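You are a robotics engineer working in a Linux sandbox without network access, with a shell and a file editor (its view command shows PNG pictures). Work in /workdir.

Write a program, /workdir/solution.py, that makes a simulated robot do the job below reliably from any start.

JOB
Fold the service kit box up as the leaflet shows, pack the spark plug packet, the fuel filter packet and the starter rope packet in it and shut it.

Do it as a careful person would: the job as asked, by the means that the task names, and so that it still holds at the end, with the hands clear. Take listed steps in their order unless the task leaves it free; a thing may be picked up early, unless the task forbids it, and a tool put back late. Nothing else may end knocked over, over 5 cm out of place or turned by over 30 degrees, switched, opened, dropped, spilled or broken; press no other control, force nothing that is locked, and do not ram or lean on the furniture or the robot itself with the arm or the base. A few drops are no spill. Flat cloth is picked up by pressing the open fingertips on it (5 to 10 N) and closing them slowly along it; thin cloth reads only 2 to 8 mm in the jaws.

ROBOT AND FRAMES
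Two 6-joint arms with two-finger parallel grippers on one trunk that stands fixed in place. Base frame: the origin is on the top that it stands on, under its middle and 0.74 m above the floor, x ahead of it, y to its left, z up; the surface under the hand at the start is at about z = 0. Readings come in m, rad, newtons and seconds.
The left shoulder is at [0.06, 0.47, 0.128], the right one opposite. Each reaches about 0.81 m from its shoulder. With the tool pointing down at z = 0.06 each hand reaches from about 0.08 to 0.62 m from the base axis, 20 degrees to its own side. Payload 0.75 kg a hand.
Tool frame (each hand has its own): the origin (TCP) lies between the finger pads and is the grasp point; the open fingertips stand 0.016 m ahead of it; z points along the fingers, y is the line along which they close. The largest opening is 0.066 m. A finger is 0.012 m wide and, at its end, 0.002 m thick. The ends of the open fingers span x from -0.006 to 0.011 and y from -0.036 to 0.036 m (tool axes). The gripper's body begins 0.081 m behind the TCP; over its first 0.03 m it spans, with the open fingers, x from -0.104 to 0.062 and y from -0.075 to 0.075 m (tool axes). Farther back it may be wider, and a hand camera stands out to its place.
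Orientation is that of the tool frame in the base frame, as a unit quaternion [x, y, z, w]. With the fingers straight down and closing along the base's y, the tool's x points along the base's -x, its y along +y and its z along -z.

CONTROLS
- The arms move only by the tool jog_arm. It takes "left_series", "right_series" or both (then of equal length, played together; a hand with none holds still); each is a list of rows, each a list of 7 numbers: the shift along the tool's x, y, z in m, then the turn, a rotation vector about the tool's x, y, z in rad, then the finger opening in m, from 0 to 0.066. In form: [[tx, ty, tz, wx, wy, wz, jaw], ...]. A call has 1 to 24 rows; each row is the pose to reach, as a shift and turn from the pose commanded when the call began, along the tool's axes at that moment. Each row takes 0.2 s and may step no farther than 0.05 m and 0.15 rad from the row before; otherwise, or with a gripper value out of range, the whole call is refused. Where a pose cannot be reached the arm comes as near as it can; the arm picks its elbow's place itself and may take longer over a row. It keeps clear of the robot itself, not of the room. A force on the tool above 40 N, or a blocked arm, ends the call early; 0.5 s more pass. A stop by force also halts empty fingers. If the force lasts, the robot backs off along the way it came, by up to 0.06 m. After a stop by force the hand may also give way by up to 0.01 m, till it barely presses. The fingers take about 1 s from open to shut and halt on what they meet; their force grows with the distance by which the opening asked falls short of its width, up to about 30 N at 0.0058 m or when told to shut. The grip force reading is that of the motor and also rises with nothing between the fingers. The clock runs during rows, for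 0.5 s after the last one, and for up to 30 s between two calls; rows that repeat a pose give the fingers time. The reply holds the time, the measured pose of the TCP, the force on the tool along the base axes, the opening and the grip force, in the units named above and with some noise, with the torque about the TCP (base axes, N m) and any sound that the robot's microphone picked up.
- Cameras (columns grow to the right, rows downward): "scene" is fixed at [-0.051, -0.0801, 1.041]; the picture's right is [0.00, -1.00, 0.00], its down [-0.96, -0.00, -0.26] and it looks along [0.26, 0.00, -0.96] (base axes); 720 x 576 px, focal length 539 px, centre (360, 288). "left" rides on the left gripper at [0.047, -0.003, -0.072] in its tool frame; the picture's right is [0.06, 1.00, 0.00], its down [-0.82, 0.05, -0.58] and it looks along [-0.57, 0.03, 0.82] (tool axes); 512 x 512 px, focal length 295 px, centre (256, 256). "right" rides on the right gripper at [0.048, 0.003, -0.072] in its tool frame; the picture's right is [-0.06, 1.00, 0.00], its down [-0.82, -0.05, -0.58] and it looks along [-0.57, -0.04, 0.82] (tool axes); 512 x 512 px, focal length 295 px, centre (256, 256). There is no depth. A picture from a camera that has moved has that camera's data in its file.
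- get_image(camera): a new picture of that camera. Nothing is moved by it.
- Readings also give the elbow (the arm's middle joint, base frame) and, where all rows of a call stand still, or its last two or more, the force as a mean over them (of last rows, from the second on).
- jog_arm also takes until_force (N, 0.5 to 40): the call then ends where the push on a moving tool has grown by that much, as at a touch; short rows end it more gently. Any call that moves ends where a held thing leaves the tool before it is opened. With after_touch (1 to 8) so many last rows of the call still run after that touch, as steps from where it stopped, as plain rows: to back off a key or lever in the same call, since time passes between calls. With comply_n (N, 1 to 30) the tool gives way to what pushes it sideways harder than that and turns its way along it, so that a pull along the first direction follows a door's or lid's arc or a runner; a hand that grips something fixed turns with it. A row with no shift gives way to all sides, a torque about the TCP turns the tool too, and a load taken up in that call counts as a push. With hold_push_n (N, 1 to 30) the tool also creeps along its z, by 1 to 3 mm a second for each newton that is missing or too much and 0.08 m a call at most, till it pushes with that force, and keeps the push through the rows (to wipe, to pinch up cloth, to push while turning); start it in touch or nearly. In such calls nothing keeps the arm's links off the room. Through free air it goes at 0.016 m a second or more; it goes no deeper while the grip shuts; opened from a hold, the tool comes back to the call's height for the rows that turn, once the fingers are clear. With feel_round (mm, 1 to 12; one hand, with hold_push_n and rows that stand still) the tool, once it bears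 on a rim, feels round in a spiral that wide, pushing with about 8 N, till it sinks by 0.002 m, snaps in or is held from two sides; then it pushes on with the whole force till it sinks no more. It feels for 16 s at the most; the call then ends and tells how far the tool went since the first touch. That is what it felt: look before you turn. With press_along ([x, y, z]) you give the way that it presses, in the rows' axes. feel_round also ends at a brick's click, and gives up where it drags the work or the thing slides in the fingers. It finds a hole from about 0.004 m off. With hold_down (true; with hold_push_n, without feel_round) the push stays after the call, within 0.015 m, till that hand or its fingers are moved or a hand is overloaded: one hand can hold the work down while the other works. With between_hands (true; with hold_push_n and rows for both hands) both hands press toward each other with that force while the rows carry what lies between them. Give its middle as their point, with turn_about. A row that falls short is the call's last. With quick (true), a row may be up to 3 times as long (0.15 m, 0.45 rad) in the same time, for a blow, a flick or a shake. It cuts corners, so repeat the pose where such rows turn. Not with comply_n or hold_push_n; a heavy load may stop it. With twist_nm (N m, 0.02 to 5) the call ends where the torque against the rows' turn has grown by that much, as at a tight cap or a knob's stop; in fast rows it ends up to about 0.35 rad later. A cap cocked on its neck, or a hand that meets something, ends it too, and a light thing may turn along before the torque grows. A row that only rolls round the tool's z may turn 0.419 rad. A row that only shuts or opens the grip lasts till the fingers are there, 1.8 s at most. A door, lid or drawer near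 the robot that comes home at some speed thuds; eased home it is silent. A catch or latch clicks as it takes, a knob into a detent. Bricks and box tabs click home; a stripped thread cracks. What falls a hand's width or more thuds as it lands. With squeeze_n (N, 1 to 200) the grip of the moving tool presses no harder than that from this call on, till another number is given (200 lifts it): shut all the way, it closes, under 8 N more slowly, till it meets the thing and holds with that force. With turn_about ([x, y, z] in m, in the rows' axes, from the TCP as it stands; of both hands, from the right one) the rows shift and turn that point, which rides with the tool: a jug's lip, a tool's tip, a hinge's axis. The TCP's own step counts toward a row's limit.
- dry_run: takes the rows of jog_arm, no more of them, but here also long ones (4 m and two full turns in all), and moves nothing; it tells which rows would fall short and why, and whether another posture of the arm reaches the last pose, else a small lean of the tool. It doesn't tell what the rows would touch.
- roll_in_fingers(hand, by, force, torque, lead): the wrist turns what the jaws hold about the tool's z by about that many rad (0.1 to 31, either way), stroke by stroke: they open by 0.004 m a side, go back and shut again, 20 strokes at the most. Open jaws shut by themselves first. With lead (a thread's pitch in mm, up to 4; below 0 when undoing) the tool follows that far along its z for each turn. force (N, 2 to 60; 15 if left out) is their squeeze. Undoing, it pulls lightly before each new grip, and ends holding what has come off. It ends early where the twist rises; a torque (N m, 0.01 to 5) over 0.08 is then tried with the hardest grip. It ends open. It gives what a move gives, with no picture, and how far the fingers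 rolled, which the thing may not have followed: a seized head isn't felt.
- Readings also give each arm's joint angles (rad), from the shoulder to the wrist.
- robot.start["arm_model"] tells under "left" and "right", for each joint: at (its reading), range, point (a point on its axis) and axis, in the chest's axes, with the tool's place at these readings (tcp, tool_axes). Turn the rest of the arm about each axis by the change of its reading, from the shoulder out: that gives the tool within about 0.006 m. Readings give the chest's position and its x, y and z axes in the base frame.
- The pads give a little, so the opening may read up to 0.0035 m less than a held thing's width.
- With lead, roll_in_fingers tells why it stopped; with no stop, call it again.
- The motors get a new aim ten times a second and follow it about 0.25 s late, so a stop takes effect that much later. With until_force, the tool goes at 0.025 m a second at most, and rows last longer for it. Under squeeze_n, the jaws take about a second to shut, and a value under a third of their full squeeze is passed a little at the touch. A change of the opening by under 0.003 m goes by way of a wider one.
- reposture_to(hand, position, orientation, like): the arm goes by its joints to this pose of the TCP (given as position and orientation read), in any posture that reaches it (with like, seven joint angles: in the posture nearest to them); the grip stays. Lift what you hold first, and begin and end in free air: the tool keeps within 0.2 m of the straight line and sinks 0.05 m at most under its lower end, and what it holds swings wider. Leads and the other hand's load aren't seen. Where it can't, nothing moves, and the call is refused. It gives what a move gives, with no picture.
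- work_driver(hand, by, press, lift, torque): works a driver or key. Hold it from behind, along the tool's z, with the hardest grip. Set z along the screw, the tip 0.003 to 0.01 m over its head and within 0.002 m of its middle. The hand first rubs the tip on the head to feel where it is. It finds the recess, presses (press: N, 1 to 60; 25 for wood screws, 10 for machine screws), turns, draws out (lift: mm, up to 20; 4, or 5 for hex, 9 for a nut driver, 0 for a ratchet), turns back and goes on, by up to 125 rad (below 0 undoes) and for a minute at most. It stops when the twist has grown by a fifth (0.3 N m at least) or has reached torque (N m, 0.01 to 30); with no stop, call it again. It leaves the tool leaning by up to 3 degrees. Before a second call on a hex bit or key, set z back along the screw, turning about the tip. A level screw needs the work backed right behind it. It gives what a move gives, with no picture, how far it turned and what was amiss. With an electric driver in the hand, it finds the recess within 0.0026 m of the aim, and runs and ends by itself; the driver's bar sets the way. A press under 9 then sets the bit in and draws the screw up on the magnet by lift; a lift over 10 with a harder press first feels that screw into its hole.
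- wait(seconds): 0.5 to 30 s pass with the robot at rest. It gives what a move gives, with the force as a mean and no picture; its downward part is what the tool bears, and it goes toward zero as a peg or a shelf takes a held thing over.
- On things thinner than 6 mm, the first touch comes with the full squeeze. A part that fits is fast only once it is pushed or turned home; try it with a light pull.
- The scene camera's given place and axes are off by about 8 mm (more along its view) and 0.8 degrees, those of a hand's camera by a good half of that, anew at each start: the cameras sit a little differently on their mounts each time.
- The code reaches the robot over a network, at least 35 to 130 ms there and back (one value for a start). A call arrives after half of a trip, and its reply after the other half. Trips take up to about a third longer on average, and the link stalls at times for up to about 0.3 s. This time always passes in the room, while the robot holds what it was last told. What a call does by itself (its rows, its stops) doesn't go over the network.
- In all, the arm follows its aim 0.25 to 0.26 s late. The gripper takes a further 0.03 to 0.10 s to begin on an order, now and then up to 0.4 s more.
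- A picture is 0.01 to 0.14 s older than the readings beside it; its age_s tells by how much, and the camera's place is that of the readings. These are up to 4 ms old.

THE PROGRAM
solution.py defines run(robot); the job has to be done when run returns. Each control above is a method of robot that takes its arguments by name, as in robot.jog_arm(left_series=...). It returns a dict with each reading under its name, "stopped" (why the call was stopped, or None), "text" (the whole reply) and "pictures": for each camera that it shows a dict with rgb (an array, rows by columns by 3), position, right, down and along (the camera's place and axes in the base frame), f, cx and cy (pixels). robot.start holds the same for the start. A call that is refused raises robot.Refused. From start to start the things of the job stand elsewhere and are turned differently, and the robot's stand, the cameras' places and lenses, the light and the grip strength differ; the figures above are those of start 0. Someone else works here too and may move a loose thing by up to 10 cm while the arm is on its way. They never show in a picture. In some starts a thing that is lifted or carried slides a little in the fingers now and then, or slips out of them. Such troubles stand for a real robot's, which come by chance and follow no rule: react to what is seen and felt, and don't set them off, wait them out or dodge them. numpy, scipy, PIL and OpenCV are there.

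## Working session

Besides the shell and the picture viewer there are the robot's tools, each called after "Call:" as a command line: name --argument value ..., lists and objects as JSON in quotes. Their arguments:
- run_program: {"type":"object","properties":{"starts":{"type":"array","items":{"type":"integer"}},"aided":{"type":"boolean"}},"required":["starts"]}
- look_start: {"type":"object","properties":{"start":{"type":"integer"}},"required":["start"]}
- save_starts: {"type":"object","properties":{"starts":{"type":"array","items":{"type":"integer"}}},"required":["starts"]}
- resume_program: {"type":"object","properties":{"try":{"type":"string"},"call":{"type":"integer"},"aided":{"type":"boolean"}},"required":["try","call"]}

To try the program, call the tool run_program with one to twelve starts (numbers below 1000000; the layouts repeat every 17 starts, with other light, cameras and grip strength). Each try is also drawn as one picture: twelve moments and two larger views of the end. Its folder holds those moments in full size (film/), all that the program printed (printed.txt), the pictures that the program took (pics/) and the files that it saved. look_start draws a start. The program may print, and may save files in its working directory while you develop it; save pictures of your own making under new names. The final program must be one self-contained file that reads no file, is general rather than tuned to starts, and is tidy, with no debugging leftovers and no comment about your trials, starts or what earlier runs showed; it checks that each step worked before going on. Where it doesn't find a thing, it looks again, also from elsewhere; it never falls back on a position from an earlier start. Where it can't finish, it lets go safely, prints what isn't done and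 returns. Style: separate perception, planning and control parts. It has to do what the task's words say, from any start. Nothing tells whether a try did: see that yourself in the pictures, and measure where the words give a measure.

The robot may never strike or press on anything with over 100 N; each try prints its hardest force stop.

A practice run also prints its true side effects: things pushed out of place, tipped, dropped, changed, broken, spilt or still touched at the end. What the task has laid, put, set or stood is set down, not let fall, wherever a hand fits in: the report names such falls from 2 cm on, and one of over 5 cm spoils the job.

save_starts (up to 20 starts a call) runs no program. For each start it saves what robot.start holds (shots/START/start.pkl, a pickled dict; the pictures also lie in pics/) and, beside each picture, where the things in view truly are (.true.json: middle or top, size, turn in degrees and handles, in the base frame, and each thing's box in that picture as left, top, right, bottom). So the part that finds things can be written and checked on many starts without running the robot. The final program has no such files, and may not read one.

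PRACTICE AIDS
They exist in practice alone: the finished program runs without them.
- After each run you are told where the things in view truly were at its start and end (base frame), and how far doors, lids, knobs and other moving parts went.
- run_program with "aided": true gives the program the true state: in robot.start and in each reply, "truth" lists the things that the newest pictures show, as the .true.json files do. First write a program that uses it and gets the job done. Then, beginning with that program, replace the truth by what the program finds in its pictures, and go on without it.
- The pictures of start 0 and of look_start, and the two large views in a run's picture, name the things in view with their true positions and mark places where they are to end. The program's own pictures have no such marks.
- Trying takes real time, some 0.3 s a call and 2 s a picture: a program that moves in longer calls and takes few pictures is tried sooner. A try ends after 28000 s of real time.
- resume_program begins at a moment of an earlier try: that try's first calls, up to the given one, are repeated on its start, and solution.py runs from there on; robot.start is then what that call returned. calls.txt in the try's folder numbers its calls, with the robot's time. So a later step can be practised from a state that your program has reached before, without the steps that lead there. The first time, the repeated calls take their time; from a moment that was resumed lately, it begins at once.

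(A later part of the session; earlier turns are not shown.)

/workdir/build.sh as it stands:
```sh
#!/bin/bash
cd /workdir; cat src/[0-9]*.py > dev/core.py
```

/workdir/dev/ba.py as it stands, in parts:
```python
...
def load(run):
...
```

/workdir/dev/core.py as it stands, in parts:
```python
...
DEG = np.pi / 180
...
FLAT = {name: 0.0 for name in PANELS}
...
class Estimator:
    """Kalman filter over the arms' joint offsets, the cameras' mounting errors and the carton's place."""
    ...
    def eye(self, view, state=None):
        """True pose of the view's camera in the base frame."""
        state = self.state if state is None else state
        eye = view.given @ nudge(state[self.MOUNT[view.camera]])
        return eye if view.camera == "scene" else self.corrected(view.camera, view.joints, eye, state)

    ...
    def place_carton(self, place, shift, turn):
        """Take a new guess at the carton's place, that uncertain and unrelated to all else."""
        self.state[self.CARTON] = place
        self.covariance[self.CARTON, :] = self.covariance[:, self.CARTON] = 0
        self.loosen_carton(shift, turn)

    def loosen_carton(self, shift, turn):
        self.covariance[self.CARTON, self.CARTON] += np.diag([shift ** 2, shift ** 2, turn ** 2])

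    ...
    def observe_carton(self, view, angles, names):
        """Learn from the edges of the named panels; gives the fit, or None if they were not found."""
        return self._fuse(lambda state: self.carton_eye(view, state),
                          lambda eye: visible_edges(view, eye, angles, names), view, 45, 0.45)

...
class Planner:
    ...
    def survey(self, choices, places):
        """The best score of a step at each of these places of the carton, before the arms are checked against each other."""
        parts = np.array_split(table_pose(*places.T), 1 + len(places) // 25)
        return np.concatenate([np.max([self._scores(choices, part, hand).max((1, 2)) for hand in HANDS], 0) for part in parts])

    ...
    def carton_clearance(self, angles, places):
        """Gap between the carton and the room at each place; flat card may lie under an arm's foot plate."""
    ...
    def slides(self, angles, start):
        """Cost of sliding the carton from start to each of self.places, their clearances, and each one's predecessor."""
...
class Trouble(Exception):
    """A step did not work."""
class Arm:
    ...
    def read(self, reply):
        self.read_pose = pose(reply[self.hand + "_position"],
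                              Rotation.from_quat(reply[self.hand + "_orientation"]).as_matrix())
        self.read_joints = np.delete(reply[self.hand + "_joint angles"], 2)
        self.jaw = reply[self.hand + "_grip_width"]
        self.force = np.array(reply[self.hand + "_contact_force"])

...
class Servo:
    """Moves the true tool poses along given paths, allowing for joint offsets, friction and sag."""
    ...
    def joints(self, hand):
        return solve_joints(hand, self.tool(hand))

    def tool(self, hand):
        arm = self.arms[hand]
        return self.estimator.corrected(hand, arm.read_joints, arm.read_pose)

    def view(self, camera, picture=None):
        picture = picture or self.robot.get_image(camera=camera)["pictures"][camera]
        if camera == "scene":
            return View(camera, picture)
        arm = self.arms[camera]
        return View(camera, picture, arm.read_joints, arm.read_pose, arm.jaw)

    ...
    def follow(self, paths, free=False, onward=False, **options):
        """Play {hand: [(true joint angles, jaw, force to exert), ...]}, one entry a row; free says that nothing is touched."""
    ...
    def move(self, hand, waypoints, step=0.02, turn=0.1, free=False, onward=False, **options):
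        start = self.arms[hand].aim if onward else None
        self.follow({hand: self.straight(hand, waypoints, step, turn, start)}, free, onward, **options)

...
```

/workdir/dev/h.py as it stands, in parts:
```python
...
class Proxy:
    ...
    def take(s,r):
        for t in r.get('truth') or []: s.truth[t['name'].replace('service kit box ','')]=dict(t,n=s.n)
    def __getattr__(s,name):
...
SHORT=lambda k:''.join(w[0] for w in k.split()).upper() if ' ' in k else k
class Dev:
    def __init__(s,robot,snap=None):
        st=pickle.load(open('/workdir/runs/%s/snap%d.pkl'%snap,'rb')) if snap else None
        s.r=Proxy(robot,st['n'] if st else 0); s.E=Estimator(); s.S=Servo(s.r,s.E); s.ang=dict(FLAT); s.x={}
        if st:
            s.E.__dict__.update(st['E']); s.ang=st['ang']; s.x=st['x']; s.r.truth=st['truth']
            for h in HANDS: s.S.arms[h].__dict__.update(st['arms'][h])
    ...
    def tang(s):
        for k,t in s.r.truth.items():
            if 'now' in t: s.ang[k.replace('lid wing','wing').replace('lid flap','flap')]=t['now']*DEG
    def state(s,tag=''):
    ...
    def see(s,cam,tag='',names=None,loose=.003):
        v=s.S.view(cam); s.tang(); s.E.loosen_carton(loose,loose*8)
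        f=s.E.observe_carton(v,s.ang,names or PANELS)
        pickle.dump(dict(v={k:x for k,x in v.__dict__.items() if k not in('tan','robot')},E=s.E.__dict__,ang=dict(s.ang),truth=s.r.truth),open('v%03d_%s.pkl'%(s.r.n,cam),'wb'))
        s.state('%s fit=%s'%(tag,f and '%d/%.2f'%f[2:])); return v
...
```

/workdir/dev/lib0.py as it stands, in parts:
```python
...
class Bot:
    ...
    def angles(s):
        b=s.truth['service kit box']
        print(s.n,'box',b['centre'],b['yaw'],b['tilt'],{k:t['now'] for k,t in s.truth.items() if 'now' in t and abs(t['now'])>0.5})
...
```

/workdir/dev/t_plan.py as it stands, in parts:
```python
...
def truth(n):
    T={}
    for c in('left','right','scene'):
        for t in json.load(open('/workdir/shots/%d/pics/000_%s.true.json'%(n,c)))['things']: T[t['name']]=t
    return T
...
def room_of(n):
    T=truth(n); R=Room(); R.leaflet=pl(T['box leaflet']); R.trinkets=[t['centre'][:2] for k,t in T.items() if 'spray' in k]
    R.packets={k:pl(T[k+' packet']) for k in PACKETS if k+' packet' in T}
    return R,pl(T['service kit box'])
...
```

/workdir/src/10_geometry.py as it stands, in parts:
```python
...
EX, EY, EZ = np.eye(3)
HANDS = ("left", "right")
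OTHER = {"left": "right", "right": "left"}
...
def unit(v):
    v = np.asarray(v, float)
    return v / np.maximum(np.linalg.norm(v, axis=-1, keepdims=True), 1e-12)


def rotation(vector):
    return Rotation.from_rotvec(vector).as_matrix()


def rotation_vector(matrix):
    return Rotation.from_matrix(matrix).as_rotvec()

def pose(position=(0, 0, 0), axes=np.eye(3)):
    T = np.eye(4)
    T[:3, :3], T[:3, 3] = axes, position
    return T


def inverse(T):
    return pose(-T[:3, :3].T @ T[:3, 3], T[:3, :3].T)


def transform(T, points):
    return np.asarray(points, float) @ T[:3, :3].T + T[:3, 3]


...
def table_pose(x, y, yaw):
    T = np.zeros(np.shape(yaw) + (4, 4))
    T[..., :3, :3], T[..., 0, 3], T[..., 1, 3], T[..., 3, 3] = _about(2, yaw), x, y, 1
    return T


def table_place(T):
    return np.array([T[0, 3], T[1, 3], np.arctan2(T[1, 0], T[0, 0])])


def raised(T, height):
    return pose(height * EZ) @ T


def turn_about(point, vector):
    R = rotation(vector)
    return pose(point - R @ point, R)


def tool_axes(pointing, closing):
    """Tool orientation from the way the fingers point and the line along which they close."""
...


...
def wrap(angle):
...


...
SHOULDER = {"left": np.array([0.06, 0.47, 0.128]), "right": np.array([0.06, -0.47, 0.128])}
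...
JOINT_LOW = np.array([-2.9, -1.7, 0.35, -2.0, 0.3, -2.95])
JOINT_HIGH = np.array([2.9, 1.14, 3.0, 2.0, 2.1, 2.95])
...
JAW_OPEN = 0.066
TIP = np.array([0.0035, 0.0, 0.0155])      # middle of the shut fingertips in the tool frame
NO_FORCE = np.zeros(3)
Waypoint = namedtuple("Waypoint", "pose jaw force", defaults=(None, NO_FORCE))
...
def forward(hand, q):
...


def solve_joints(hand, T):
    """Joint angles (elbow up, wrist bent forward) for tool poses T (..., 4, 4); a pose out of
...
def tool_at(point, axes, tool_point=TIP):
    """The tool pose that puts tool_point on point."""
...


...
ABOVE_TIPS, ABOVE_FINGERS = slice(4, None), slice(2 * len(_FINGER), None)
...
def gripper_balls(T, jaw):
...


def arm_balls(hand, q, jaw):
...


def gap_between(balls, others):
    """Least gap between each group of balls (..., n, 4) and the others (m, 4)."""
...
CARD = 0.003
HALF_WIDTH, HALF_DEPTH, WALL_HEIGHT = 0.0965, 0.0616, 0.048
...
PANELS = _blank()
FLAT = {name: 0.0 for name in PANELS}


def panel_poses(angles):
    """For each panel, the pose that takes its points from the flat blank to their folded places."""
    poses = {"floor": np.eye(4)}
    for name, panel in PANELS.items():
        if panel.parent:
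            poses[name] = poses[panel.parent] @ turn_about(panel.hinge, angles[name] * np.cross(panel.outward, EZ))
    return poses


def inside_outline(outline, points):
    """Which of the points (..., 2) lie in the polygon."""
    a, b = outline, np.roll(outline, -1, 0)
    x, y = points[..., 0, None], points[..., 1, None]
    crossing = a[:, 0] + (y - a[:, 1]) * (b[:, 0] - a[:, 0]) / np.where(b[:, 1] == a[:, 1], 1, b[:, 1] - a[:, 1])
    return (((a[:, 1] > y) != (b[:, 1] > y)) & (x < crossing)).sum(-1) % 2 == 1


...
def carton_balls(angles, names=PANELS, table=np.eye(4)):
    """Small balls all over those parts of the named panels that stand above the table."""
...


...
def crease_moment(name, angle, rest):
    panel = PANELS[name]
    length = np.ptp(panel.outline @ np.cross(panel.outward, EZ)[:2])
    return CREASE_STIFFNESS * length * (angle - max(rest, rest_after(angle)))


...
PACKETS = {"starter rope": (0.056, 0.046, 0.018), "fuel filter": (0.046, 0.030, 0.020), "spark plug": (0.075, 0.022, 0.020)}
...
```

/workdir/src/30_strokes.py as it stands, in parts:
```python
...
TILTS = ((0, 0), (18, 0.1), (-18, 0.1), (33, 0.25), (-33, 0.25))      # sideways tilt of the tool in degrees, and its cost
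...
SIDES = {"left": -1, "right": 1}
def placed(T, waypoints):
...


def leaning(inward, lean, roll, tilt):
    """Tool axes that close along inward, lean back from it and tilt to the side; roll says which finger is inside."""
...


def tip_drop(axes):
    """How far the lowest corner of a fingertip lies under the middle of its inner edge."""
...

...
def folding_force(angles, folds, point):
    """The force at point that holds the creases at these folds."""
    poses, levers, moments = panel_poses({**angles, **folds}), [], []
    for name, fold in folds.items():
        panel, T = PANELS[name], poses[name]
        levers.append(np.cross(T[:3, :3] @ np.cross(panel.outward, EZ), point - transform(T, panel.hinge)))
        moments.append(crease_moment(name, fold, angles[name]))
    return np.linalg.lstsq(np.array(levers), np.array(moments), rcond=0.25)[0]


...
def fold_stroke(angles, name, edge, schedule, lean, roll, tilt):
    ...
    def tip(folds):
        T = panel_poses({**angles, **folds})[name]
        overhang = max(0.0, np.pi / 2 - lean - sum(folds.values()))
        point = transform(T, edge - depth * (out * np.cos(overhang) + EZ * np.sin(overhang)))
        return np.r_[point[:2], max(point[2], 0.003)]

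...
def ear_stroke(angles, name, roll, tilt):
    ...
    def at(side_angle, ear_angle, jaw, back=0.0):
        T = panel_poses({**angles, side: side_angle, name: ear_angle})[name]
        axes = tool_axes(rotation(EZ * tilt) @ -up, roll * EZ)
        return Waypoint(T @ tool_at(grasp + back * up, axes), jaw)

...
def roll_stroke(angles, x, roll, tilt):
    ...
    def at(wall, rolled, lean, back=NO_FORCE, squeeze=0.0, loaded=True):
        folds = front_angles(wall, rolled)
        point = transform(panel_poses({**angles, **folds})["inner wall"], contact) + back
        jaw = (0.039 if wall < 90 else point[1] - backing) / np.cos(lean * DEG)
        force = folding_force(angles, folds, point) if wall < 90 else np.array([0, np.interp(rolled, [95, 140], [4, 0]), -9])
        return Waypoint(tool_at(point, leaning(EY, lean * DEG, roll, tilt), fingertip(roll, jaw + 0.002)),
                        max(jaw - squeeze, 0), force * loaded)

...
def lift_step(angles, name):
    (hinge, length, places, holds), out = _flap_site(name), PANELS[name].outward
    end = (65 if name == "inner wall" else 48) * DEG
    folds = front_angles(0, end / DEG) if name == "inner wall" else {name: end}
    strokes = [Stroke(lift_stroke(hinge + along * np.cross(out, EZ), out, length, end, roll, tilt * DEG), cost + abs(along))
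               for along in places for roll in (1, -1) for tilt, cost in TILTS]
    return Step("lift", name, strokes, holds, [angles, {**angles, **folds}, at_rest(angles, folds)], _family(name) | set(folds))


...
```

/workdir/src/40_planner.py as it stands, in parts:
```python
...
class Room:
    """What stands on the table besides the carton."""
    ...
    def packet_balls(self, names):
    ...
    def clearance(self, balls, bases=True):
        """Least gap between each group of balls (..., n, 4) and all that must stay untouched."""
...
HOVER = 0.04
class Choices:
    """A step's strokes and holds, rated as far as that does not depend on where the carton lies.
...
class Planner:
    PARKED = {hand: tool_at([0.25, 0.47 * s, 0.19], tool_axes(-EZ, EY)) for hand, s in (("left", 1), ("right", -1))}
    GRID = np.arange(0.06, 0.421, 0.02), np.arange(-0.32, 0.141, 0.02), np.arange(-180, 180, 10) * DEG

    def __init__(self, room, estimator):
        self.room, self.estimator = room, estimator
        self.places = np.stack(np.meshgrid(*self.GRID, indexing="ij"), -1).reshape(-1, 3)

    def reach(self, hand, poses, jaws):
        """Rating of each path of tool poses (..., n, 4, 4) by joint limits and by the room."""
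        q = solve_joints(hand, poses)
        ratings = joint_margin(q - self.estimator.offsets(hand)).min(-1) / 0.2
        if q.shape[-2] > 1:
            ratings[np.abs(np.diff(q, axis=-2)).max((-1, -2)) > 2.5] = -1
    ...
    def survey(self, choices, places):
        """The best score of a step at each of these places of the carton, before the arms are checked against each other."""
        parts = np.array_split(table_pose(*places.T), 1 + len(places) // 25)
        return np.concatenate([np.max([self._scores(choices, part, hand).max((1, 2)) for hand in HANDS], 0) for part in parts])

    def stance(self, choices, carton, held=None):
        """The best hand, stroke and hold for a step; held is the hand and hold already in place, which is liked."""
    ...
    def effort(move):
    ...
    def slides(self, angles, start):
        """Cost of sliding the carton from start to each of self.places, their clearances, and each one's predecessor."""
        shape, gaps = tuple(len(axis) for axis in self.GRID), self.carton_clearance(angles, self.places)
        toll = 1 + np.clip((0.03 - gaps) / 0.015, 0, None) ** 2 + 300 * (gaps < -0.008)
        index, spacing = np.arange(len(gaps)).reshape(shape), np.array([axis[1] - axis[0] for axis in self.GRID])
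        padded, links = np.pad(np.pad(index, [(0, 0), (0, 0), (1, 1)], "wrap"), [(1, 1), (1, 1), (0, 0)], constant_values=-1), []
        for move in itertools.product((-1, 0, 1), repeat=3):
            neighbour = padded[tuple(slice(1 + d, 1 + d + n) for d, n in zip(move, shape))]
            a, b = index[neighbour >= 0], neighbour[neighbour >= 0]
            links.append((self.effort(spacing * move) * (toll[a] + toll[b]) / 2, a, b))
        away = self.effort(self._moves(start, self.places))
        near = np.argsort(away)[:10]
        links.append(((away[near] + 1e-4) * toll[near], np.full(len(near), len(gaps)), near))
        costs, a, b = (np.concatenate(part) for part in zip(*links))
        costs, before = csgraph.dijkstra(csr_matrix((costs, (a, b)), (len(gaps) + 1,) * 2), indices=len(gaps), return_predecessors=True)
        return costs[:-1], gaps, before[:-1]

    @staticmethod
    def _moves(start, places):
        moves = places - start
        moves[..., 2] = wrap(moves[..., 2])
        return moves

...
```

```bash
cd /workdir && cat > dev/t_plan2.py <<'E'
from t_plan import *
import pickle
steps=pickle.load(open('/tmp/steps.pkl','rb'))
for n in map(int,sys.argv[1:]):
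    R,c=room_of(n); P=Planner(R,Estimator()); t=time.time()
    cost,gaps,_=P.slides(FLAT,c); print('start',n,c[:2],int(c[2]/DEG),'leaflet',R.leaflet[:2],'gap0 %.3f'%P.carton_clearance(FLAT,c[None])[0],'free',(gaps>.005).sum(),'cost<1.5',((gaps>.005)&(cost<1.5)).sum(),'t %.1f'%(time.time()-t))
    ok=np.flatnonzero((gaps>.005)&(cost<3)); ok=ok[np.argsort(cost[ok])]; ok=ok[::max(1,len(ok)//120)]
    t=time.time(); sc=np.array([P.survey(ch,P.places[ok]) for ch in steps]); 
    print('  t %.1f'%(time.time()-t),'best/step',sc.max(1),'\n  n>.5',(sc>.5).sum(1),'of',len(ok))
    for i in np.argsort(-np.clip(sc,0,.6).sum(0))[:3]: print('  ',P.places[ok[i]]*[1,1,1/DEG],'%.2f'%cost[ok[i]],np.maximum(sc[:,i],0).round(1))
E
python3 dev/t_plan2.py 4 9 & python3 dev/t_plan2.py 5 7 > /tmp/o2; wait; cat /tmp/o2
```

```text
start 4 [ 0.21 -0.14] -38 leaflet [ 0.55 -0.13] gap0 0.015 free 3010 cost<1.5 3010 t 0.3
  t 5.3 best/step [1.   1.   1.   1.   1.   1.   1.   1.   1.   0.94 0.92 1.   1.   1.   1.   0.94 0.95] 
  n>.5 [95 85 94 89 89 88 91 86 93 78 48 60 42 59 55 64 62] of 121
   [ 0.26  0.08 20.  ] 0.36 [1.  0.6 1.  1.  0.9 1.  0.9 1.  1.  0.9 0.9 0.7 0.3 0.9 0.9 0.9 0.7]
   [  0.2    0.14 -90.  ] 0.58 [0.9 0.9 1.  0.9 0.9 1.  0.3 1.  0.9 0.9 0.7 0.9 0.9 0.9 1.  0.9 0.8]
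   [   0.22    0.14 -160.  ] 0.92 [0.9 0.9 0.9 0.8 1.  1.  1.  0.7 0.9 0.8 0.3 0.9 0.9 1.  1.  0.9 1. ]
start 9 [ 0.09 -0.23] 149 leaflet [ 0.38 -0.32] gap0 -0.001 free 1315 cost<1.5 214 t 0.2
  t 5.9 best/step [0.94 0.91 1.   1.   0.94 1.   1.   1.   1.   0.92 0.21 0.94 0.94 0.98 1.   0.91 0.95] 
  n>.5 [ 63  40  77 102  90  65 135 117  59  32   0  38  18  21  41  24  26] of 214
   [ 0.06 -0.22 80.  ] 0.41 [0.  0.  1.  1.  0.1 0.9 0.9 0.  0.9 0.  0.  0.9 0.  0.9 0.9 0.7 0.6]
   [ 0.06 -0.26 60.  ] 0.48 [0.7 0.  0.3 1.  0.  0.5 0.9 0.4 0.7 0.  0.  0.9 0.5 0.  0.  0.6 0.9]
   [ 0.08 -0.2  90.  ] 0.41 [0.  0.  1.  0.9 0.9 0.8 0.9 0.  0.8 0.  0.  0.9 0.  0.4 0.9 0.7 0.2]
start 5 [ 0.09 -0.3 ] 163 leaflet [ 0.39 -0.29] gap0 0.031 free 1029 cost<1.5 285 t 0.2
  t 4.5 best/step [0.94 0.94 1.   1.   1.   1.   1.   1.   1.   0.94 0.92 1.   0.94 0.94 1.   0.94 0.95] 
  n>.5 [53 41 64 72 86 45 77 91 55 36  3 33 10 22 27 28 28] of 147
   [   0.18    0.14 -170.  ] 3.00 [0.9 0.9 0.8 0.9 1.  1.  1.  0.  0.9 0.8 0.4 1.  0.9 0.7 0.9 0.9 0.9]
   [   0.22    0.14 -180.  ] 2.82 [0.9 0.9 0.9 0.9 1.  1.  1.  0.  0.9 0.9 0.7 1.  0.  0.7 0.  0.9 0.9]
   [  0.28   0.12 150.  ] 2.92 [0.9 0.3 0.9 0.9 1.  0.  1.  0.5 0.9 0.9 0.9 0.6 0.  0.8 0.  0.9 0.8]
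start 7 [ 0.18 -0.26] 119 leaflet [ 0.46 -0.18] gap0 0.001 free 1039 cost<1.5 1013 t 0.2
  t 4.1 best/step [1.   1.   1.   1.   1.   1.   1.   1.   1.   0.94 0.92 1.   1.   1.   1.   0.94 0.95] 
  n>.5 [55 55 56 71 70 59 71 62 50 23  6 32 19 24 32 27 29] of 129
   [  0.08  -0.22 -50.  ] 0.75 [0.9 0.9 0.9 0.9 1.  0.  0.  1.  0.6 0.5 0.7 1.  1.  0.9 0.9 0.9 0.9]
   [  0.06  -0.22 -50.  ] 0.77 [0.9 0.9 0.9 0.9 1.  0.  0.  1.  0.6 0.5 0.7 1.  0.5 1.  1.  0.9 1. ]
   [  0.06  -0.24 -50.  ] 0.73 [0.6 0.6 0.9 0.9 1.  0.  0.  1.  0.5 0.4 0.3 1.  0.3 0.9 1.  0.9 1. ]
```

```bash
cd /workdir && python3 - <<'E'
s=open('src/10_geometry.py').read()
s=s.replace('''def rotation(vector):
    return Rotation.from_rotvec(vector).as_matrix()
''','''def rotation(vector):
    angle = max(float(np.dot(vector, vector)) ** 0.5, 1e-12)
    x, y, z = np.divide(vector, angle)
    K = np.array([[0, -z, y], [z, 0, -x], [-y, x, 0]])
    return np.eye(3) + np.sin(angle) * K + (1 - np.cos(angle)) * K @ K
''')
a=s.index('def panel_poses'); b=s.index('def inside_outline')
s=s[:a]+'''HINGE_AXES = {name: np.cross(panel.outward, EZ) for name, panel in PANELS.items()}


def panel_pose(angles, name):
    """The pose that takes a panel's points from the flat blank to their folded places."""
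    panel = PANELS[name]
    if panel.parent is None:
        return np.eye(4)
    return panel_pose(angles, panel.parent) @ turn_about(panel.hinge, angles[name] * HINGE_AXES[name])


def panel_poses(angles):
    return {name: panel_pose(angles, name) for name in PANELS}


'''+s[b:]
s=s.replace('FLAT = {name: 0.0 for name in PANELS}\n\n\nHINGE','FLAT = {name: 0.0 for name in PANELS}\nHINGE')
s=s.replace('''    panel = PANELS[name]
    length = np.ptp(panel.outline @ np.cross(panel.outward, EZ)[:2])
''','''    length = np.ptp(PANELS[name].outline @ HINGE_AXES[name][:2])
''')
open('src/10_geometry.py','w').write(s)
s=open('src/30_strokes.py').read()
s=s.replace('''    poses, levers, moments = panel_poses({**angles, **folds}), [], []
    for name, fold in folds.items():
        panel, T = PANELS[name], poses[name]
        levers.append(np.cross(T[:3, :3] @ np.cross(panel.outward, EZ), point - transform(T, panel.hinge)))
''','''    levers, moments = [], []
    for name, fold in folds.items():
        T = panel_pose({**angles, **folds}, name)
        levers.append(np.cross(T[:3, :3] @ HINGE_AXES[name], point - transform(T, PANELS[name].hinge)))
''')
s=s.replace('panel_poses({**angles, **folds})[name]','panel_pose({**angles, **folds}, name)').replace('panel_poses({**angles, side: side_angle, name: ear_angle})[name]','panel_pose({**angles, side: side_angle, name: ear_angle}, name)').replace('panel_poses({**angles, **folds})["inner wall"]','panel_pose({**angles, **folds}, "inner wall")').replace('np.cross(out, EZ)','HINGE_AXES[name]')
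s=s.rstrip()+'''


Handle = namedtuple("Handle", "hover grip pinch cost")


def handles(angles):
    """Ways to slide the carton: both fingertips pressed on a small flat panel, or a pinch on a side wall."""
    found, lid_flat = [], angles["back wall"] + angles["lid"] < 3 * DEG
    for side, s in SIDES.items():
        spots = [((0.107, -0.087), 0), ((0.107, 0.086), 0)] if abs(angles[side + " side"]) < 3 * DEG else []
        spots += [((0.122, 0.177), 0.3)] if lid_flat and angles[side + " wing"] < 3 * DEG else []
        for ((x, y), cost), roll, (tilt, extra) in itertools.product(spots, (1, -1), TILTS):
            axes = leaning(EY, 0, roll, tilt * DEG)
            T = tool_at([s * x, y, CARD + tip_drop(axes)], axes)
            found.append(Handle(Waypoint(raised(T, 0.04), JAW_OPEN), Waypoint(T, 0.044, -14 * EZ), False, cost + extra))
        for y, roll, (tilt, extra) in itertools.product((0, -0.025, 0.025) * int(angles[side + " side"] > 55 * DEG), (1, -1), TILTS):
            wall = panel_pose(angles, side + " side")
            axes = tool_axes(rotation(EZ * tilt * DEG) @ (-s * EX), roll * EZ)
            hover, grip = (wall @ tool_at([s * (HALF_WIDTH + height), y, CARD / 2], axes) for height in (0.08, 0.025))
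            found.append(Handle(Waypoint(hover, 0.045), Waypoint(grip, 0.03), True, extra + 4 * abs(y)))
    return found


'''
open('src/30_strokes.py','w').write(s)
s=open('src/40_planner.py').read()
s=s.rstrip()+'''

    def best_place(self, angles, start, groups, shunned=()):
        """The place from which the most of the coming work can be done. groups holds the tasks in the order in which
        they are due, each task a list of Choices; gives the place's number, or None if it allows no task of the first group."""
        costs, gaps, _ = self.slides(angles, start)
        usable = (gaps > 0.008) & (costs < 8)
        for place in shunned:
            usable &= self.effort(self._moves(place, self.places)) > 0.04
        candidates = np.flatnonzero(usable)
        draw = np.random.default_rng(len(shunned)).random(len(candidates))
        candidates = candidates[np.argsort(draw * (0.5 + costs[candidates]))[:420]]
        values = -0.9 * np.sqrt(costs[candidates]) + np.minimum(gaps[candidates], 0.04) * 10
        running = np.ones(len(candidates), bool)
        for number, group in enumerate(groups):
            places, done = self.places[candidates[running]], []
            for task in group:
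                scores = np.ones(len(places))
                for choices in task:
                    alive = scores > self.ENOUGH
                    scores[alive] = np.minimum(scores[alive], self.survey(choices, places[alive]))
                done.append(scores > self.ENOUGH)
                values[running] += np.where(done[-1], 2 * np.minimum(scores, 0.9) if number == 0 else 0.7 * scores, 0)
            if number == 0:
                values[~np.any(done, 0)] = -np.inf
            running[running] = np.all(done, 0)
            running &= values >= np.sort(values)[-60:][0]
            if not running.any():
                break
        return candidates[values.argmax()] if len(values) and np.isfinite(values.max()) else None

    def slide_grip(self, angles, route):
        """The hand and handle that take the carton farthest along the route, and the number of its places that they cover."""
        cartons, card, best = table_pose(*route.T), carton_balls(angles), (0, None, None, 0)
        for handle in handles(angles):
            poses = np.array([handle.hover.pose, handle.grip.pose])
            if gap_between(gripper_balls(poses, [handle.grip.jaw] * 2)[:, ABOVE_FINGERS], card).min() < 0.005:
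                continue
            for hand in HANDS:
                ratings = np.minimum.accumulate(self.reach(hand, cartons[:, None] @ poses, handle.hover.jaw))
                jumps = np.abs(np.diff(solve_joints(hand, cartons @ poses[1]), axis=0)).max(1) > 1
                count = int(((ratings > 0.2) & (np.r_[0, np.cumsum(jumps)] == 0)).sum())
                value = (count - 1) * (1 + ratings[count - 1] - handle.cost)
                if count > 1 and value > best[0]:
                    best = value, hand, handle, count
        return best[1:]

    # ---- free moves ----

    def transit(self, hand, start, goal, jaws, obstacles):
        """Joint rows from start to goal that keep clear of the room, the table and the obstacles (balls); None if there are none."""
        def above(q, height):
            T = raised(forward(hand, q), height)
            T[:2, 3] += 0.3 * height * unit(SHOULDER[hand][:2] - T[:2, 3])
            up = solve_joints(hand, T)
            up[5] = q[5] + wrap(up[5] - q[5])
            return np.clip(up, JOINT_LOW + 0.1, JOINT_HIGH - 0.1) if height else q

        def rated(corners):
            rows = np.vstack([np.linspace(a, b, 2 + int(np.max(np.abs(b - a) / self.JOINT_STEP)))[1:]
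                              for a, b in zip(corners, corners[1:]) if b is not a])
            balls = arm_balls(hand, np.vstack([start, (np.vstack([start, rows[:-1]]) + rows) / 2, rows]), max(jaws))
            gaps = np.minimum(np.minimum(self.room.clearance(balls), gap_between(balls, obstacles)),
                              (balls[..., 2] - balls[..., 3]).min(1))
            blocked = gaps.min() < min(0.006, gaps[0] - 0.002, gaps[-1] - 0.002)
            return np.inf if blocked else len(rows) + 30 * (np.clip(1 - gaps / 0.028, 0, 1) ** 2).sum(), rows

        heights = (0, 0.05, 0.11, 0.2)
        tries = [rated([start, above(start, a), above(goal, b), goal]) for a, b in itertools.product(heights, heights) if abs(a - b) < 0.12]
        draw, parked = np.random.default_rng(0), solve_joints(hand, self.PARKED[hand])
        while len(tries) < 120 and (min(cost for cost, _ in tries) == np.inf or 13 < len(tries) < 40):
            ends = [above(q, draw.choice(heights[:3])) for q in (start, goal)]
            via = draw.dirichlet([1, 1, 1]) @ [*ends, parked] + draw.normal(0, 0.2, 6)
            tries.append(rated([start, ends[0], above(via, 0.01 + 0.2 * draw.random()), ends[1], goal]))
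        cost, rows = min(tries, key=lambda found: found[0])
        return rows if cost < np.inf else None


'''
s=s.replace('''np.arange(-180, 180, 10) * DEG
''','''np.arange(-180, 180, 10) * DEG
    JOINT_STEP = np.array([0.07, 0.07, 0.08, 0.11, 0.11, 0.13])
    ENOUGH = 0.4
''')
s=s.replace('''        parts = np.array_split(table_pose(*places.T), 1 + len(places) // 25)
''','''        if not len(places):
            return np.zeros(0)
        parts = np.array_split(table_pose(*places.T), 1 + len(places) // 25)
''')
open('src/40_planner.py','w').write(s)
E
cat > src/60_job.py <<'E'
# ======================================================================================
# Control: the job
# ======================================================================================


class Worker:
    """Moves the hands about the room and does single steps on the carton."""

    HOLD_FORCE = 15

    def __init__(self, robot):
        self.estimator, self.room = Estimator(), Room()
        self.servo, self.planner = Servo(robot, self.estimator), Planner(self.room, self.estimator)
        self.angles = dict(FLAT)
        self.held = None            # the hand that presses the carton down, and its pose on the carton

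    @property
    def carton(self):
        return self.estimator.carton

    # ---- free moves ----

    def obstacles(self, hand):
        other = OTHER[hand]
        return np.vstack([carton_balls(self.angles, table=self.carton), self.room.packet_balls(self.room.packets),
                          arm_balls(other, self.servo.joints(other), self.servo.arms[other].jaw)])

    def go(self, hand, point, may_park=True):
        """Take a hand through free air to a waypoint; the other hand makes room if it has to."""
        arm, goal, other = self.servo.arms[hand], solve_joints(hand, point.pose), OTHER[hand]
        may_park = may_park and not (self.held and self.held[0] == other)
        if may_park and gap_between(arm_balls(hand, goal, JAW_OPEN), arm_balls(other, self.servo.joints(other), JAW_OPEN)) < 0.03:
            self.park(other)
        rows = self.planner.transit(hand, self.servo.joints(hand), goal, (arm.jaw, point.jaw), self.obstacles(hand))
        if rows is None and may_park:
            self.park(other)
            rows = self.planner.transit(hand, self.servo.joints(hand), goal, (arm.jaw, point.jaw), self.obstacles(hand))
        if rows is None:
            raise Trouble("the %s hand has no free way" % hand)
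        self.servo.follow({hand: [(q, point.jaw, NO_FORCE) for q in rows]}, free=True)

    def park(self, hand):
        if self.held and self.held[0] == hand:
            self.let_go()
        if np.abs(self.servo.tool(hand) - Planner.PARKED[hand]).max() > 0.08:
            self.go(hand, Waypoint(Planner.PARKED[hand], JAW_OPEN), may_park=False)

    def play(self, hand, waypoints, step=0.01, **options):
        self.servo.move(hand, placed(self.carton, waypoints), step, 0.14, **options)

    # ---- holding the carton down ----

    def hold(self, hand, T):
        if self.held and self.held[0] == hand and np.allclose(self.held[1], T):
            return
        self.let_go()
        self.go(hand, Waypoint(self.carton @ raised(T, HOVER), 0.045))
        self.look(hand)
        self.play(hand, [Waypoint(raised(T, 0.012), 0.0)], free=True)
        self.play(hand, [Waypoint(raised(T, -0.001), 0.0), Waypoint(raised(T, -0.001), 0.0, -self.HOLD_FORCE * EZ)], 0.004)
        self.held = hand, T

    def let_go(self):
        if self.held:
            hand, self.held = self.held[0], None
            here = self.servo.tool(hand)
            self.servo.move(hand, [(here, None), (raised(here, HOVER), None)], 0.012)

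    # ---- strokes ----

    def perform(self, step, stance):
        hand, legs = stance.hand, stance.stroke.legs
        if stance.hold is None:
            self.let_go()
        else:
            self.hold(OTHER[hand], stance.hold)
        self.go(hand, placed(self.carton, legs["hover"])[0])
        self.look(hand)
        getattr(self, "_" + step.kind)(hand, legs)
        self.angles = dict(step.shapes[-1])

    def _lift(self, hand, legs):
        self.play(hand, legs["hover"] + legs["reach"], 0.008)
        self.play(hand, legs["bite"], 0.004, onward=True)
        self.play(hand, legs["rise"], 0.004, onward=True)
        self.note(hand, legs["rise"][-1])
        self.play(hand, legs["leave"])

    def _fold(self, hand, legs):
        self.play(hand, legs["reach"])
        self.play(hand, legs["fold"], 0.006, onward=True)
        self.note(hand, legs["fold"][-1])
        self.play(hand, legs["leave"], onward=True)

    def _ear(self, hand, legs):
        self.play(hand, legs["reach"])
        self.servo.grip(hand, 0.0, squeeze_n=12)
        self.play(hand, legs["fold"])
        self.note(hand, legs["fold"][-1])
        self.play(hand, legs["back"], onward=True)
        self.play(hand, legs["leave"], squeeze_n=200)

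    def _roll(self, hand, legs):
        self.play(hand, legs["reach"])
        for part in (legs["fold"][:4], legs["fold"][4:], legs["roll"][:3], legs["roll"][3:]):
            self.play(hand, part, 0.004, onward=True)
            self.note(hand, part[-1])
        self.servo.grip(hand, 0.0)
        self.note(hand, legs["roll"][-1])
        self.play(hand, legs["leave"])

    # ---- sliding the carton ----

    def slide(self, goal):
        """Slide the carton to the planner's place number goal, in legs with a look after each."""
        self.let_go()
        for _ in range(16):
            here = table_place(self.carton)
            route = self.planner.route(self.angles, here, goal)
            efforts = np.r_[0, np.cumsum(self.planner.effort(np.diff(route, axis=0)))]
            if efforts[-1] < 0.012:
                return
            room = self.planner.carton_clearance(self.angles, route[efforts < 0.2]).min()
            hand, handle, count = self.planner.slide_grip(self.angles, route[efforts < np.interp(room, [0.01, 0.05], [0.11, 0.22])])
            if hand is None:
                raise Trouble("no hand can slide the carton")
            self.park(OTHER[hand])
            self.go(hand, placed(self.carton, [handle.hover])[0])
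            self.look(hand)
            self._drag(hand, handle, route[:count] + np.outer(np.linspace(1, 0, count), Planner._moves(here, table_place(self.carton))))
            self.look(hand)

    def _drag(self, hand, handle, route):
        grip = handle.grip
        if handle.pinch:
            self.play(hand, [grip])
            self.servo.grip(hand, 0.0)
            carried = Waypoint(raised(grip.pose, 0.002), 0.0)
        else:
            self.play(hand, [Waypoint(raised(grip.pose, 0.008), grip.jaw), grip._replace(force=NO_FORCE), grip], 0.006)
            carried = grip
        self.servo.move(hand, [placed(T, [carried])[0] for T in table_pose(*route.T)], 0.014, 0.1, onward=True)
        self.estimator.place_carton(table_place(self.servo.tool(hand) @ inverse(grip.pose)), 0.008, 0.05)
        self.play(hand, [Waypoint(grip.pose, grip.jaw), handle.hover], 0.012)


E
sed -i 's/def _moves/def moves/; s/self\._moves/self.moves/g' src/40_planner.py; sed -i 's/Planner\._moves/Planner.moves/' src/60_job.py; ./build.sh
cat > dev/w.py <<'E'
# dev wrapper round Worker: truth-aided look, notes, snapshots
from h import *
import json
pl=lambda t:np.array([*t['centre'][:2],t['yaw']*DEG])
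class DW(Worker):
    def __init__(s,robot,snap=None,save=True):
        st=pickle.load(open('/workdir/runs/%s/snap%d.pkl'%snap,'rb')) if snap else None
        s.r=Proxy(robot,st['n'] if st else 0); Worker.__init__(s,s.r); s.save=save
        if st:
            s.estimator.__dict__.update(st['E']); s.angles=st['ang']; s.r.truth=st['truth']; s.held=st.get('held'); s.room.__dict__.update(st.get('room',{}))
            for h in HANDS: s.servo.arms[h].__dict__.update(st['arms'][h])
        T=s.r.truth
        if s.room.leaflet is None:
            s.room.leaflet=pl(T['box leaflet']); s.room.trinkets=[t['centre'][:2] for k,t in T.items() if 'spray' in k]
            s.room.packets={k:pl(T[k+' packet']) for k in PACKETS if k+' packet' in T}
    def snap(s,tag=''):
        pickle.dump(dict(n=s.r.n,E=s.estimator.__dict__,ang=s.angles,held=s.held,room=s.room.__dict__,truth=s.r.truth,arms={h:s.servo.arms[h].__dict__ for h in HANDS}),open('snap%d.pkl'%s.r.n,'wb')); print('SNAP',s.r.n,tag)
    def tang(s):
        a=dict(s.angles)
        for k,t in s.r.truth.items():
            if 'now' in t and t['n']==s.r.n: a[k.replace('lid wing','wing').replace('lid flap','flap')]=t['now']*DEG
        return a
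    def state(s,tag=''):
        b=s.r.truth['service kit box']
        print(s.r.n,tag,'box',b['centre'],b['yaw'],b['tilt'],' '.join('%s=%.0f'%(SHORT(k),t['now']) for k,t in s.r.truth.items() if 'now' in t and abs(t['now'])>1 and t['n']==s.r.n))
    def pic(s,cam):
        v=s.servo.view(cam)
        if s.save: pickle.dump(dict(v={k:x for k,x in v.__dict__.items() if k not in('tan','robot')},E=s.estimator.__dict__,ang=s.tang(),believed=dict(s.angles),truth=s.r.truth),open('v%03d_%s.pkl'%(s.r.n,cam),'wb'))
        return v
    def look(s,hand,quiet=True):
        v=s.pic(hand); s.angles=s.tang(); E=s.estimator; E.loosen_carton(.003,.024)
        f=E.observe_carton(v,s.angles,PANELS)
        if f is None: E.place_carton(pl(s.r.truth['service kit box']),.003,.02); f=E.observe_carton(v,s.angles,PANELS); print('   refit',f and f[2:])
        if not quiet: s.state('look')
    def note(s,hand,p,tag=''):
        a=s.servo.arms[hand]; C=s.carton; t=inverse(C)@s.servo.tool(hand); s.pic(hand)
        s.state('  err %s F %s w %.1f'%((transform(t,TIP)-transform(p.pose,TIP))*1e3,(C[:3,:3].T@a.force).round(),a.jaw*1e3))
    def do(s,mk,name,later=()):
        for k in range(3):
            ch=Choices(mk(s.angles,name)); st=s.planner.stance(ch,s.carton,s.held)
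            if st.score>.4: break
            g=s.planner.best_place(s.angles,table_place(s.carton),[[[ch]]]+list(later)); print('slide to',s.planner.places[g]*[1e3,1e3,1/DEG]); s.slide(g); s.state('slid')
        print('==',ch.step.kind,name,st.hand,'score %.2f cost %.2f'%(st.score,st.stroke.cost),'hold',None if st.hold is None else (transform(st.hold,TIP)[:2]*1e3,(st.hold[:3,2]*100).round()))
        s.perform(ch.step,st); s.look(st.hand,False)
E
cat > solution.py <<'E'
import sys; sys.path.insert(0,'/workdir/dev')
from w import *
def run(robot):
    d=DW(robot,('006_start4',33)); d.room.trinkets+=[p[:2] for p in d.room.packets.values()]
    seq=[(f,s+' side') for s in SIDES for f in(lift_step,fold_step)]+[(ear_step,s+e) for s in SIDES for e in(' front ear',' back ear')]+[(f,'inner wall') for f in(lift_step,fold_step,roll_step)]
    ang=dict(FLAT); chs=[]
    for mk,n in seq: chs.append([[Choices(mk(ang,n))]]); ang=chs[-1][0][0].step.shapes[-1]
    g=d.planner.best_place(d.angles,table_place(d.carton),chs); print('slide to',d.planner.places[g]*[1e3,1e3,1/DEG]); d.slide(g); d.state('slid'); d.snap()
    for i,(mk,n) in enumerate(seq):
        d.do(mk,n,chs[i+1:]); d.snap()
    d.pic('scene')
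E
```

```text
(no output)
```

Call:
resume_program --try "006_start4" --call 33 --aided true

```text
start 4: the program crashed; ended at 74 s after 10 calls; force stops 1, the hardest at 43 N; side effects: kit box left front ear is still touched; picture: runs/024_start4/film.png
truly, at the start (base frame, m): service kit box middle [0.214, -0.144, 0.002], turned -38.0 degrees; spark plug packet middle [0.087, 0.098, 0.01], turned 172.0 degrees; service kit box inside top [0.215, -0.143, 0.003], turned -38.0 degrees; fuel filter packet middle [0.237, 0.162, 0.01], turned 120.0 degrees; starter rope packet middle [0.677, 0.152, 0.009], turned 20.0 degrees; service kit box right back ear middle [0.36, -0.153, 0.002], turned to 0.0 degrees (shut 90.0, open 0.0); service kit box right side middle [0.308, -0.219, 0.002], turned to 0.0 degrees (shut 90.0, open 0.0); box leaflet middle [0.549, -0.132, 0.133], turned -105.0 degrees; service kit box right lid wing middle [0.404, -0.081, 0.002], turned to 0.0 degrees (shut 90.0, open 0.0); service kit box lid flap middle [0.363, 0.044, 0.002], turned to 0.0 degrees (shut 90.0, open 0.0); service kit box right front ear middle [0.253, -0.287, 0.002], turned to -0.0 degrees (shut 90.0, open 0.0); service kit box back wall middle [0.267, -0.077, 0.002], turned to -0.0 degrees (shut 90.0, open 0.0); service kit box left lid wing middle [0.232, 0.055, 0.002], turned to 0.0 degrees (shut 90.0, open 0.0); service kit box lid middle [0.316, -0.015, 0.002], turned to -0.0 degrees (shut 90.0, open 0.0); service kit box front wall middle [0.16, -0.211, 0.002], turned to -0.0 degrees (shut 90.0, open 0.0); service kit box wall top middle [0.144, -0.232, 0.002], turned to -0.0 degrees (shut 90.0, open 0.0)
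truly, at the end (base frame, m): service kit box middle [0.218, -0.182, 0.002], turned -11.0 degrees; spark plug packet middle [0.087, 0.098, 0.01], turned 172.0 degrees; service kit box inside top [0.218, -0.18, 0.003], turned -11.0 degrees; fuel filter packet middle [0.237, 0.162, 0.01], turned 120.0 degrees; starter rope packet middle [0.677, 0.152, 0.009], turned 20.0 degrees; service kit box left front ear middle [0.083, -0.244, 0.002], turned to -0.0 degrees (shut 90.0, open 0.0); service kit box left side middle [0.1, -0.159, 0.002], turned to 0.0 degrees (shut 90.0, open 0.0); service kit box front wall middle [0.201, -0.266, 0.002], turned to 0.1 degrees (shut 90.0, open 0.0); service kit box wall top middle [0.196, -0.292, 0.002], turned to 0.1 degrees (shut 90.0, open 0.0); service kit box inner wall middle [0.191, -0.318, 0.002], turned to -0.0 degrees (shut 90.0, open 0.0); service kit box left back ear middle [0.117, -0.076, 0.002], turned to 0.0 degrees (shut 90.0, open 0.0); service kit box back wall middle [0.234, -0.098, 0.002], turned to -0.0 degrees (shut 90.0, open 0.0); yellow spray tip middle [0.22, 0.43, 0.008], turned -95.0 degrees; service kit box right front ear middle [0.319, -0.291, 0.002], turned to 0.0 degrees (shut 90.0, open 0.0); service kit box right side middle [0.336, -0.205, 0.002], turned to 0.0 degrees (shut 90.0, open 0.0); red spray tip middle [0.18, 0.35, 0.008], turned -83.0 degrees
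truly, parts that move: service kit box right back ear turns from 90 (shut) to 0 (open) degrees: 0 at the start, 0 to 0 on the way, 0 at the end; service kit box right side turns from 90 (shut) to 0 (open) degrees: 0 at the start, 0 to 0 on the way, 0 at the end; service kit box right lid wing turns from 90 (shut) to 0 (open) degrees: 0 at the start, 0 to 0 on the way, 0 at the end; service kit box lid flap turns from 90 (shut) to 0 (open) degrees: 0 at the start, 0 to 0 on the way, 0 at the end; service kit box right front ear turns from 90 (shut) to 0 (open) degrees: -0 at the start, -0 to -0 on the way, 0 at the end; service kit box back wall turns from 90 (shut) to 0 (open) degrees: -0 at the start, -0 to -0 on the way, -0 at the end; service kit box left lid wing turns from 90 (shut) to 0 (open) degrees: 0 at the start, 0 to 0 on the way, 0 at the end; service kit box lid turns from 90 (shut) to 0 (open) degrees: -0 at the start, -0 to -0 on the way, -0 at the end
slide to [ 220. -200.  -10.]
   [43] stops so far 1, the hardest at 43 N
   [43] stopped in row 10 (right hand) the force on the tool passed its limit at 43 N (the readings are from after the stop); the commanded pose is now the measured one
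   [43] STOP stopped in row 10 (right hand): the force on the tool passed its limit at 43 N (the readings are from after the stop); the commanded pose is now the measured one
Traceback (most recent call last):
  File "solution.py", line 8, in run
    g=d.planner.best_place(d.angles,table_place(d.carton),chs); print('slide to',d.planner.places[g]*[1e3,1e3,1/DEG]); d.slide(g); d.state('slid'); d.snap()
                                                                                                                       ~~~~~~~^^^
  File "/workdir/dev/core.py", line 1404, in slide
    self._drag(hand, handle, route[:count] + np.outer(np.linspace(1, 0, count), Planner.moves(here, table_place(self.carton))))
    ~~~~~~~~~~^^^^^^^^^^^^^^^^^^^^^^^^^^^^^^^^^^^^^^^^^^^^^^^^^^^^^^^^^^^^^^^^^^^^^^^^^^^^^^^^^^^^^^^^^^^^^^^^^^^^^^^^^^^^^^^^^
  File "/workdir/dev/core.py", line 1414, in _drag
    self.play(hand, [Waypoint(raised(grip.pose, 0.008), grip.jaw), grip._replace(force=NO_FORCE), grip], 0.006)
    ~~~~~~~~~^^^^^^^^^^^^^^^^^^^^^^^^^^^^^^^^^^^^^^^^^^^^^^^^^^^^^^^^^^^^^^^^^^^^^^^^^^^^^^^^^^^^^^^^^^^^^^^^^^
  File "/workdir/dev/core.py", line 1323, in play
    self.servo.move(hand, placed(self.carton, waypoints), step, 0.14, **options)
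    ~~~~~~~~~~~~~~~^^^^^^^^^^^^^^^^^^^^^^^^^^^^^^^^^^^^^^^^^^^^^^^^^^^^^^^^^^^^^
  File "/workdir/dev/core.py", line 1261, in move
    self.follow({hand: self.straight(hand, waypoints, step, turn, start)}, free, onward, **options)
    ~~~~~~~~~~~^^^^^^^^^^^^^^^^^^^^^^^^^^^^^^^^^^^^^^^^^^^^^^^^^^^^^^^^^^^^^^^^^^^^^^^^^^^^^^^^^^^^
  File "/workdir/dev/core.py", line 1240, in follow
    self._play(commands, options)
    ~~~~~~~~~~^^^^^^^^^^^^^^^^^^^
  File "/workdir/dev/core.py", line 1233, in _play
    raise Trouble("the arm stopped: " + self.reply["stopped"])
core.Trouble: the arm stopped: stopped in row 10 (right hand): the force on the tool passed its limit at 43 N (the readings are from after the stop); the commanded pose is now the measured one
```

```bash
cd /workdir && cat dev/kp.py | head -12; cat > dev/lg.py <<'E'
import sys,pickle; sys.path.insert(0,'/workdir/dev')
from core import *
np.set_printoptions(precision=1,suppress=True,linewidth=220)
def logs(run):
    f=open('/workdir/runs/%s/log.pkl'%run,'rb'); L=[]
    while True:
        try: L.append(pickle.load(f))
        except EOFError: return L
if __name__=='__main__':
    run,h=sys.argv[1:3]; a,b=(int(x) for x in sys.argv[3:5]) if len(sys.argv)>3 else (0,9999)
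    for n,name,k,r in logs(run):
        if a<=n<=b and h+'_position' in r: print(n,name,len(k.get(h+'_series',[])),'t%.0f'%r['t'],np.array(r[h+'_position'])*1e3,'F',r[h+'_contact_force'],'w%.1f'%(r[h+'_grip_width']*1e3),'g',r[h+'_finger_force'],np.delete(r[h+'_joint angles'],2).round(2).tolist(),r['stopped'] or '')
E
python3 dev/lg.py 024_start4 right; python3 dev/lg.py 023_start4 right | cut -c1-140
```

```text
import sys; sys.path.insert(0,'/workdir/dev')
from h import *
def logs(run):
    f=open('/workdir/runs/%s/log.pkl'%run,'rb')
    while True:
        try: yield pickle.load(f)
        except EOFError: return
if __name__=='__main__':
  D=[]
  for run,snap in(('007_start4',('006_start4',33)),('009_start4',('007_start4',39)),('010_start4',('007_start4',39))):
    st=pickle.load(open('/workdir/runs/%s/snap%d.pkl'%snap,'rb')); cmd={h:st['arms'][h]['command'] for h in HANDS}
    for n,name,k,r in logs(run):
34 jog_arm 0 t57 [ 220.4 -414.5  255.9] F [3.0, 1.5, 0.2] w66.0 g 0.0 [0.3, -0.65, 2.05, 0.02, 1.7, 0.36] 
35 jog_arm 18 t61 [  74.2 -146.8   59.8] F [0.3, 2.1, 5.9] w66.0 g 0.0 [1.51, 0.04, 2.12, 0.03, 0.96, 2.22] 
37 jog_arm 11 t64 [  74.1 -145.1   20.9] F [1.1, 8.1, 30.9] w43.9 g 0.1 [1.52, 0.12, 2.17, 0.02, 0.82, 2.23] 
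38 jog_arm 11 t67 [  98.3 -263.9   19.9] F [-0.1, 11.8, 6.8] w44.5 g 1.6 [1.37, -0.22, 2.58, 0.03, 0.74, 1.58] 
39 jog_arm 5 t69 [  98.1 -263.2   59.5] F [-1.1, 0.2, -8.9] w65.7 g 0.0 [1.37, -0.33, 2.52, 0.03, 0.93, 1.58] 
41 jog_arm 1 t70 [  95.1 -246.6   57.4] F [-1.2, -8.1, 0.1] w65.7 g 0.1 [1.4, -0.26, 2.46, 0.03, 0.93, 1.64] 
43 jog_arm 10 t74 [  95.  -244.5   20.4] F [-0.7, 0.2, 2.1] w44.9 g 0.1 [1.4, -0.16, 2.52, 0.03, 0.75, 1.64] stopped in row 10 (right hand): the force on the tool passed its limit at 43 N (the readings are from after the stop); the commanded pose is now the measured one
35 jog_arm 17 t51 [ 339.  -131.3   40.5] F [2.4, 2.5, 4.6] w41.9 g 0.1 [0.87, 0.39, 1.67, 0.03, 1.06, 1.59] 
36 jog_arm 7 t53 [ 336.7 -133.7   20.2] F [-1.5, -2.4, 17.5] w41.7 g 0.1 [0.87, 0.42, 1.7, 0.03, 1.0, 1.59] 
37 jog_arm 7 t55 [ 334.7 -149.6   20.3] F [5.7, 13.2, 9.5] w41.3 g 0.1 [0.85, 0.38, 1.77, 0.04, 0.97, 1.04] 
38 jog_arm 3 t56 [ 337.2 -149.5   71. ] F [-0.8, -0.5, -7.1] w41.7 g 0.0 [0.85, 0.3, 1.7, 0.03, 1.11, 1.05] 
40 jog_arm 24 t62 [ 367.3 -156.9  134.1] F [-7.5, -7.6, -2.3] w46.8 g 0.0 [0.78, 0.28, 1.51, 0.02, 1.33, -1.81] 
41 jog_arm 6 t64 [ 370.8 -159.8   40.2] F [0.5, 1.7, 4.4] w46.8 g 0.0 [0.78, 0.39, 1.67, 0.03, 1.05, -2.09] 
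42 jog_arm 7 t66 [ 368.  -158.4   20.1] F [6.1, 4.6, 22.9] w46.9 g 0.0 [0.78, 0.43, 1.69, 0.03, 1.0, -2.08] 
43 jog_arm 6 t68 [ 366.3 -153.6   19.9] F [-8.8, -7.3, 13.6] w46.9 g 0.1 [0.79, 0.44, 1.68, 0.03, 1.01, -1.66] 
44 jog_arm 4 t69 [ 365.1 -151.7   70.6] F [-0.5, -1.3, -7.3] w47.1 g 0.1 [0.79, 0.36, 1.61, 0.03, 1.15, -1.65] 
46 jog_arm 24 t75 [ 248.  -260.1  135.9] F [8.4, 6.6, 0.8] w51.8 g 0.1 [0.82, -0.22, 2.12, 0.02, 1.21, 1.33] 
47 jog_arm 6 t76 [ 238.4 -270.    38. ] F [1.1, 2.4, 5.2] w51.8 g 0.0 [0.83, -0.08, 2.35, 0.03, 0.85, 1.59] 
48 jog_arm 6 t78 [ 236.6 -272.9   19.3] F [4.1, 4.3, 31.8] w50.9 g 0.0 [0.83, -0.04, 2.39, 0.03, 0.77, 1.6] 
49 jog_arm 6 t80 [ 238.5 -269.6   19.6] F [-3.9, -4.1, 17.4] w51.5 g 0.1 [0.83, -0.03, 2.38, 0.03, 0.77, 1.17] 
50 jog_arm 3 t81 [ 238.1 -268.9   70.5] F [1.1, -0.8, -7.8] w51.9 g 0.0 [0.83, -0.16, 2.31, 0.02, 0.96, 1.18] 
52 jog_arm 7 t83 [ 238.4 -271.    39.9] F [0.8, 2.0, 5.1] w51.9 g 0.0 [0.82, -0.09, 2.35, 0.04, 0.85, 1.2] 
53 jog_arm 9 t86 [ 237.9 -271.4   19.6] F [-1.5, -1.5, 5.1] w52.2 g 0.2 [0.83, -0.04, 2.38, 0.03, 0.77, 1.19] stopped in row 9 (right hand):
```

```bash
cd /workdir && python3 - <<'E'
s=open('src/60_job.py').read()
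s=s.replace('''        self.play(hand, [Waypoint(raised(T, 0.012), 0.0)], free=True)
        self.play(hand, [Waypoint(raised(T, -0.001), 0.0), Waypoint(raised(T, -0.001), 0.0, -self.HOLD_FORCE * EZ)], 0.004)
        self.held = hand, T
''','''        self.play(hand, [Waypoint(raised(T, 0.014), 0.0)], free=True)
        self.press(hand, Waypoint(T, 0.0, -self.HOLD_FORCE * EZ))
        self.held = hand, T
''')
s=s.replace('''    def hold(self, hand, T):
''','''    def press(self, hand, point):
        """Touch down lightly, then press from the height that was felt; gives the waypoint at that height."""
        self.play(hand, [Waypoint(raised(point.pose, 0.007), point.jaw), Waypoint(point.pose, point.jaw),
                         Waypoint(point.pose, point.jaw, -5 * EZ)], 0.006)
        felt = self.servo.tool(hand)[2, 3] - point.pose[2, 3]
        if felt > 0.008:
            raise Trouble("the %s hand came down on something" % hand)
        point = point._replace(pose=raised(point.pose, felt))
        self.play(hand, [point], onward=True)
        print('   felt %.1f' % (felt * 1e3), self.servo.arms[hand].force)
        return point

    def hold(self, hand, T):
''')
s=s.replace('''            self.play(hand, [Waypoint(raised(grip.pose, 0.008), grip.jaw), grip._replace(force=NO_FORCE), grip], 0.006)
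            carried = grip
''','''            carried = self.press(hand, grip)
''').replace('if efforts[-1] < 0.012','if efforts[-1] < 0.02')
open('src/60_job.py','w').write(s)
E
./build.sh
```

```text
(no output)
```

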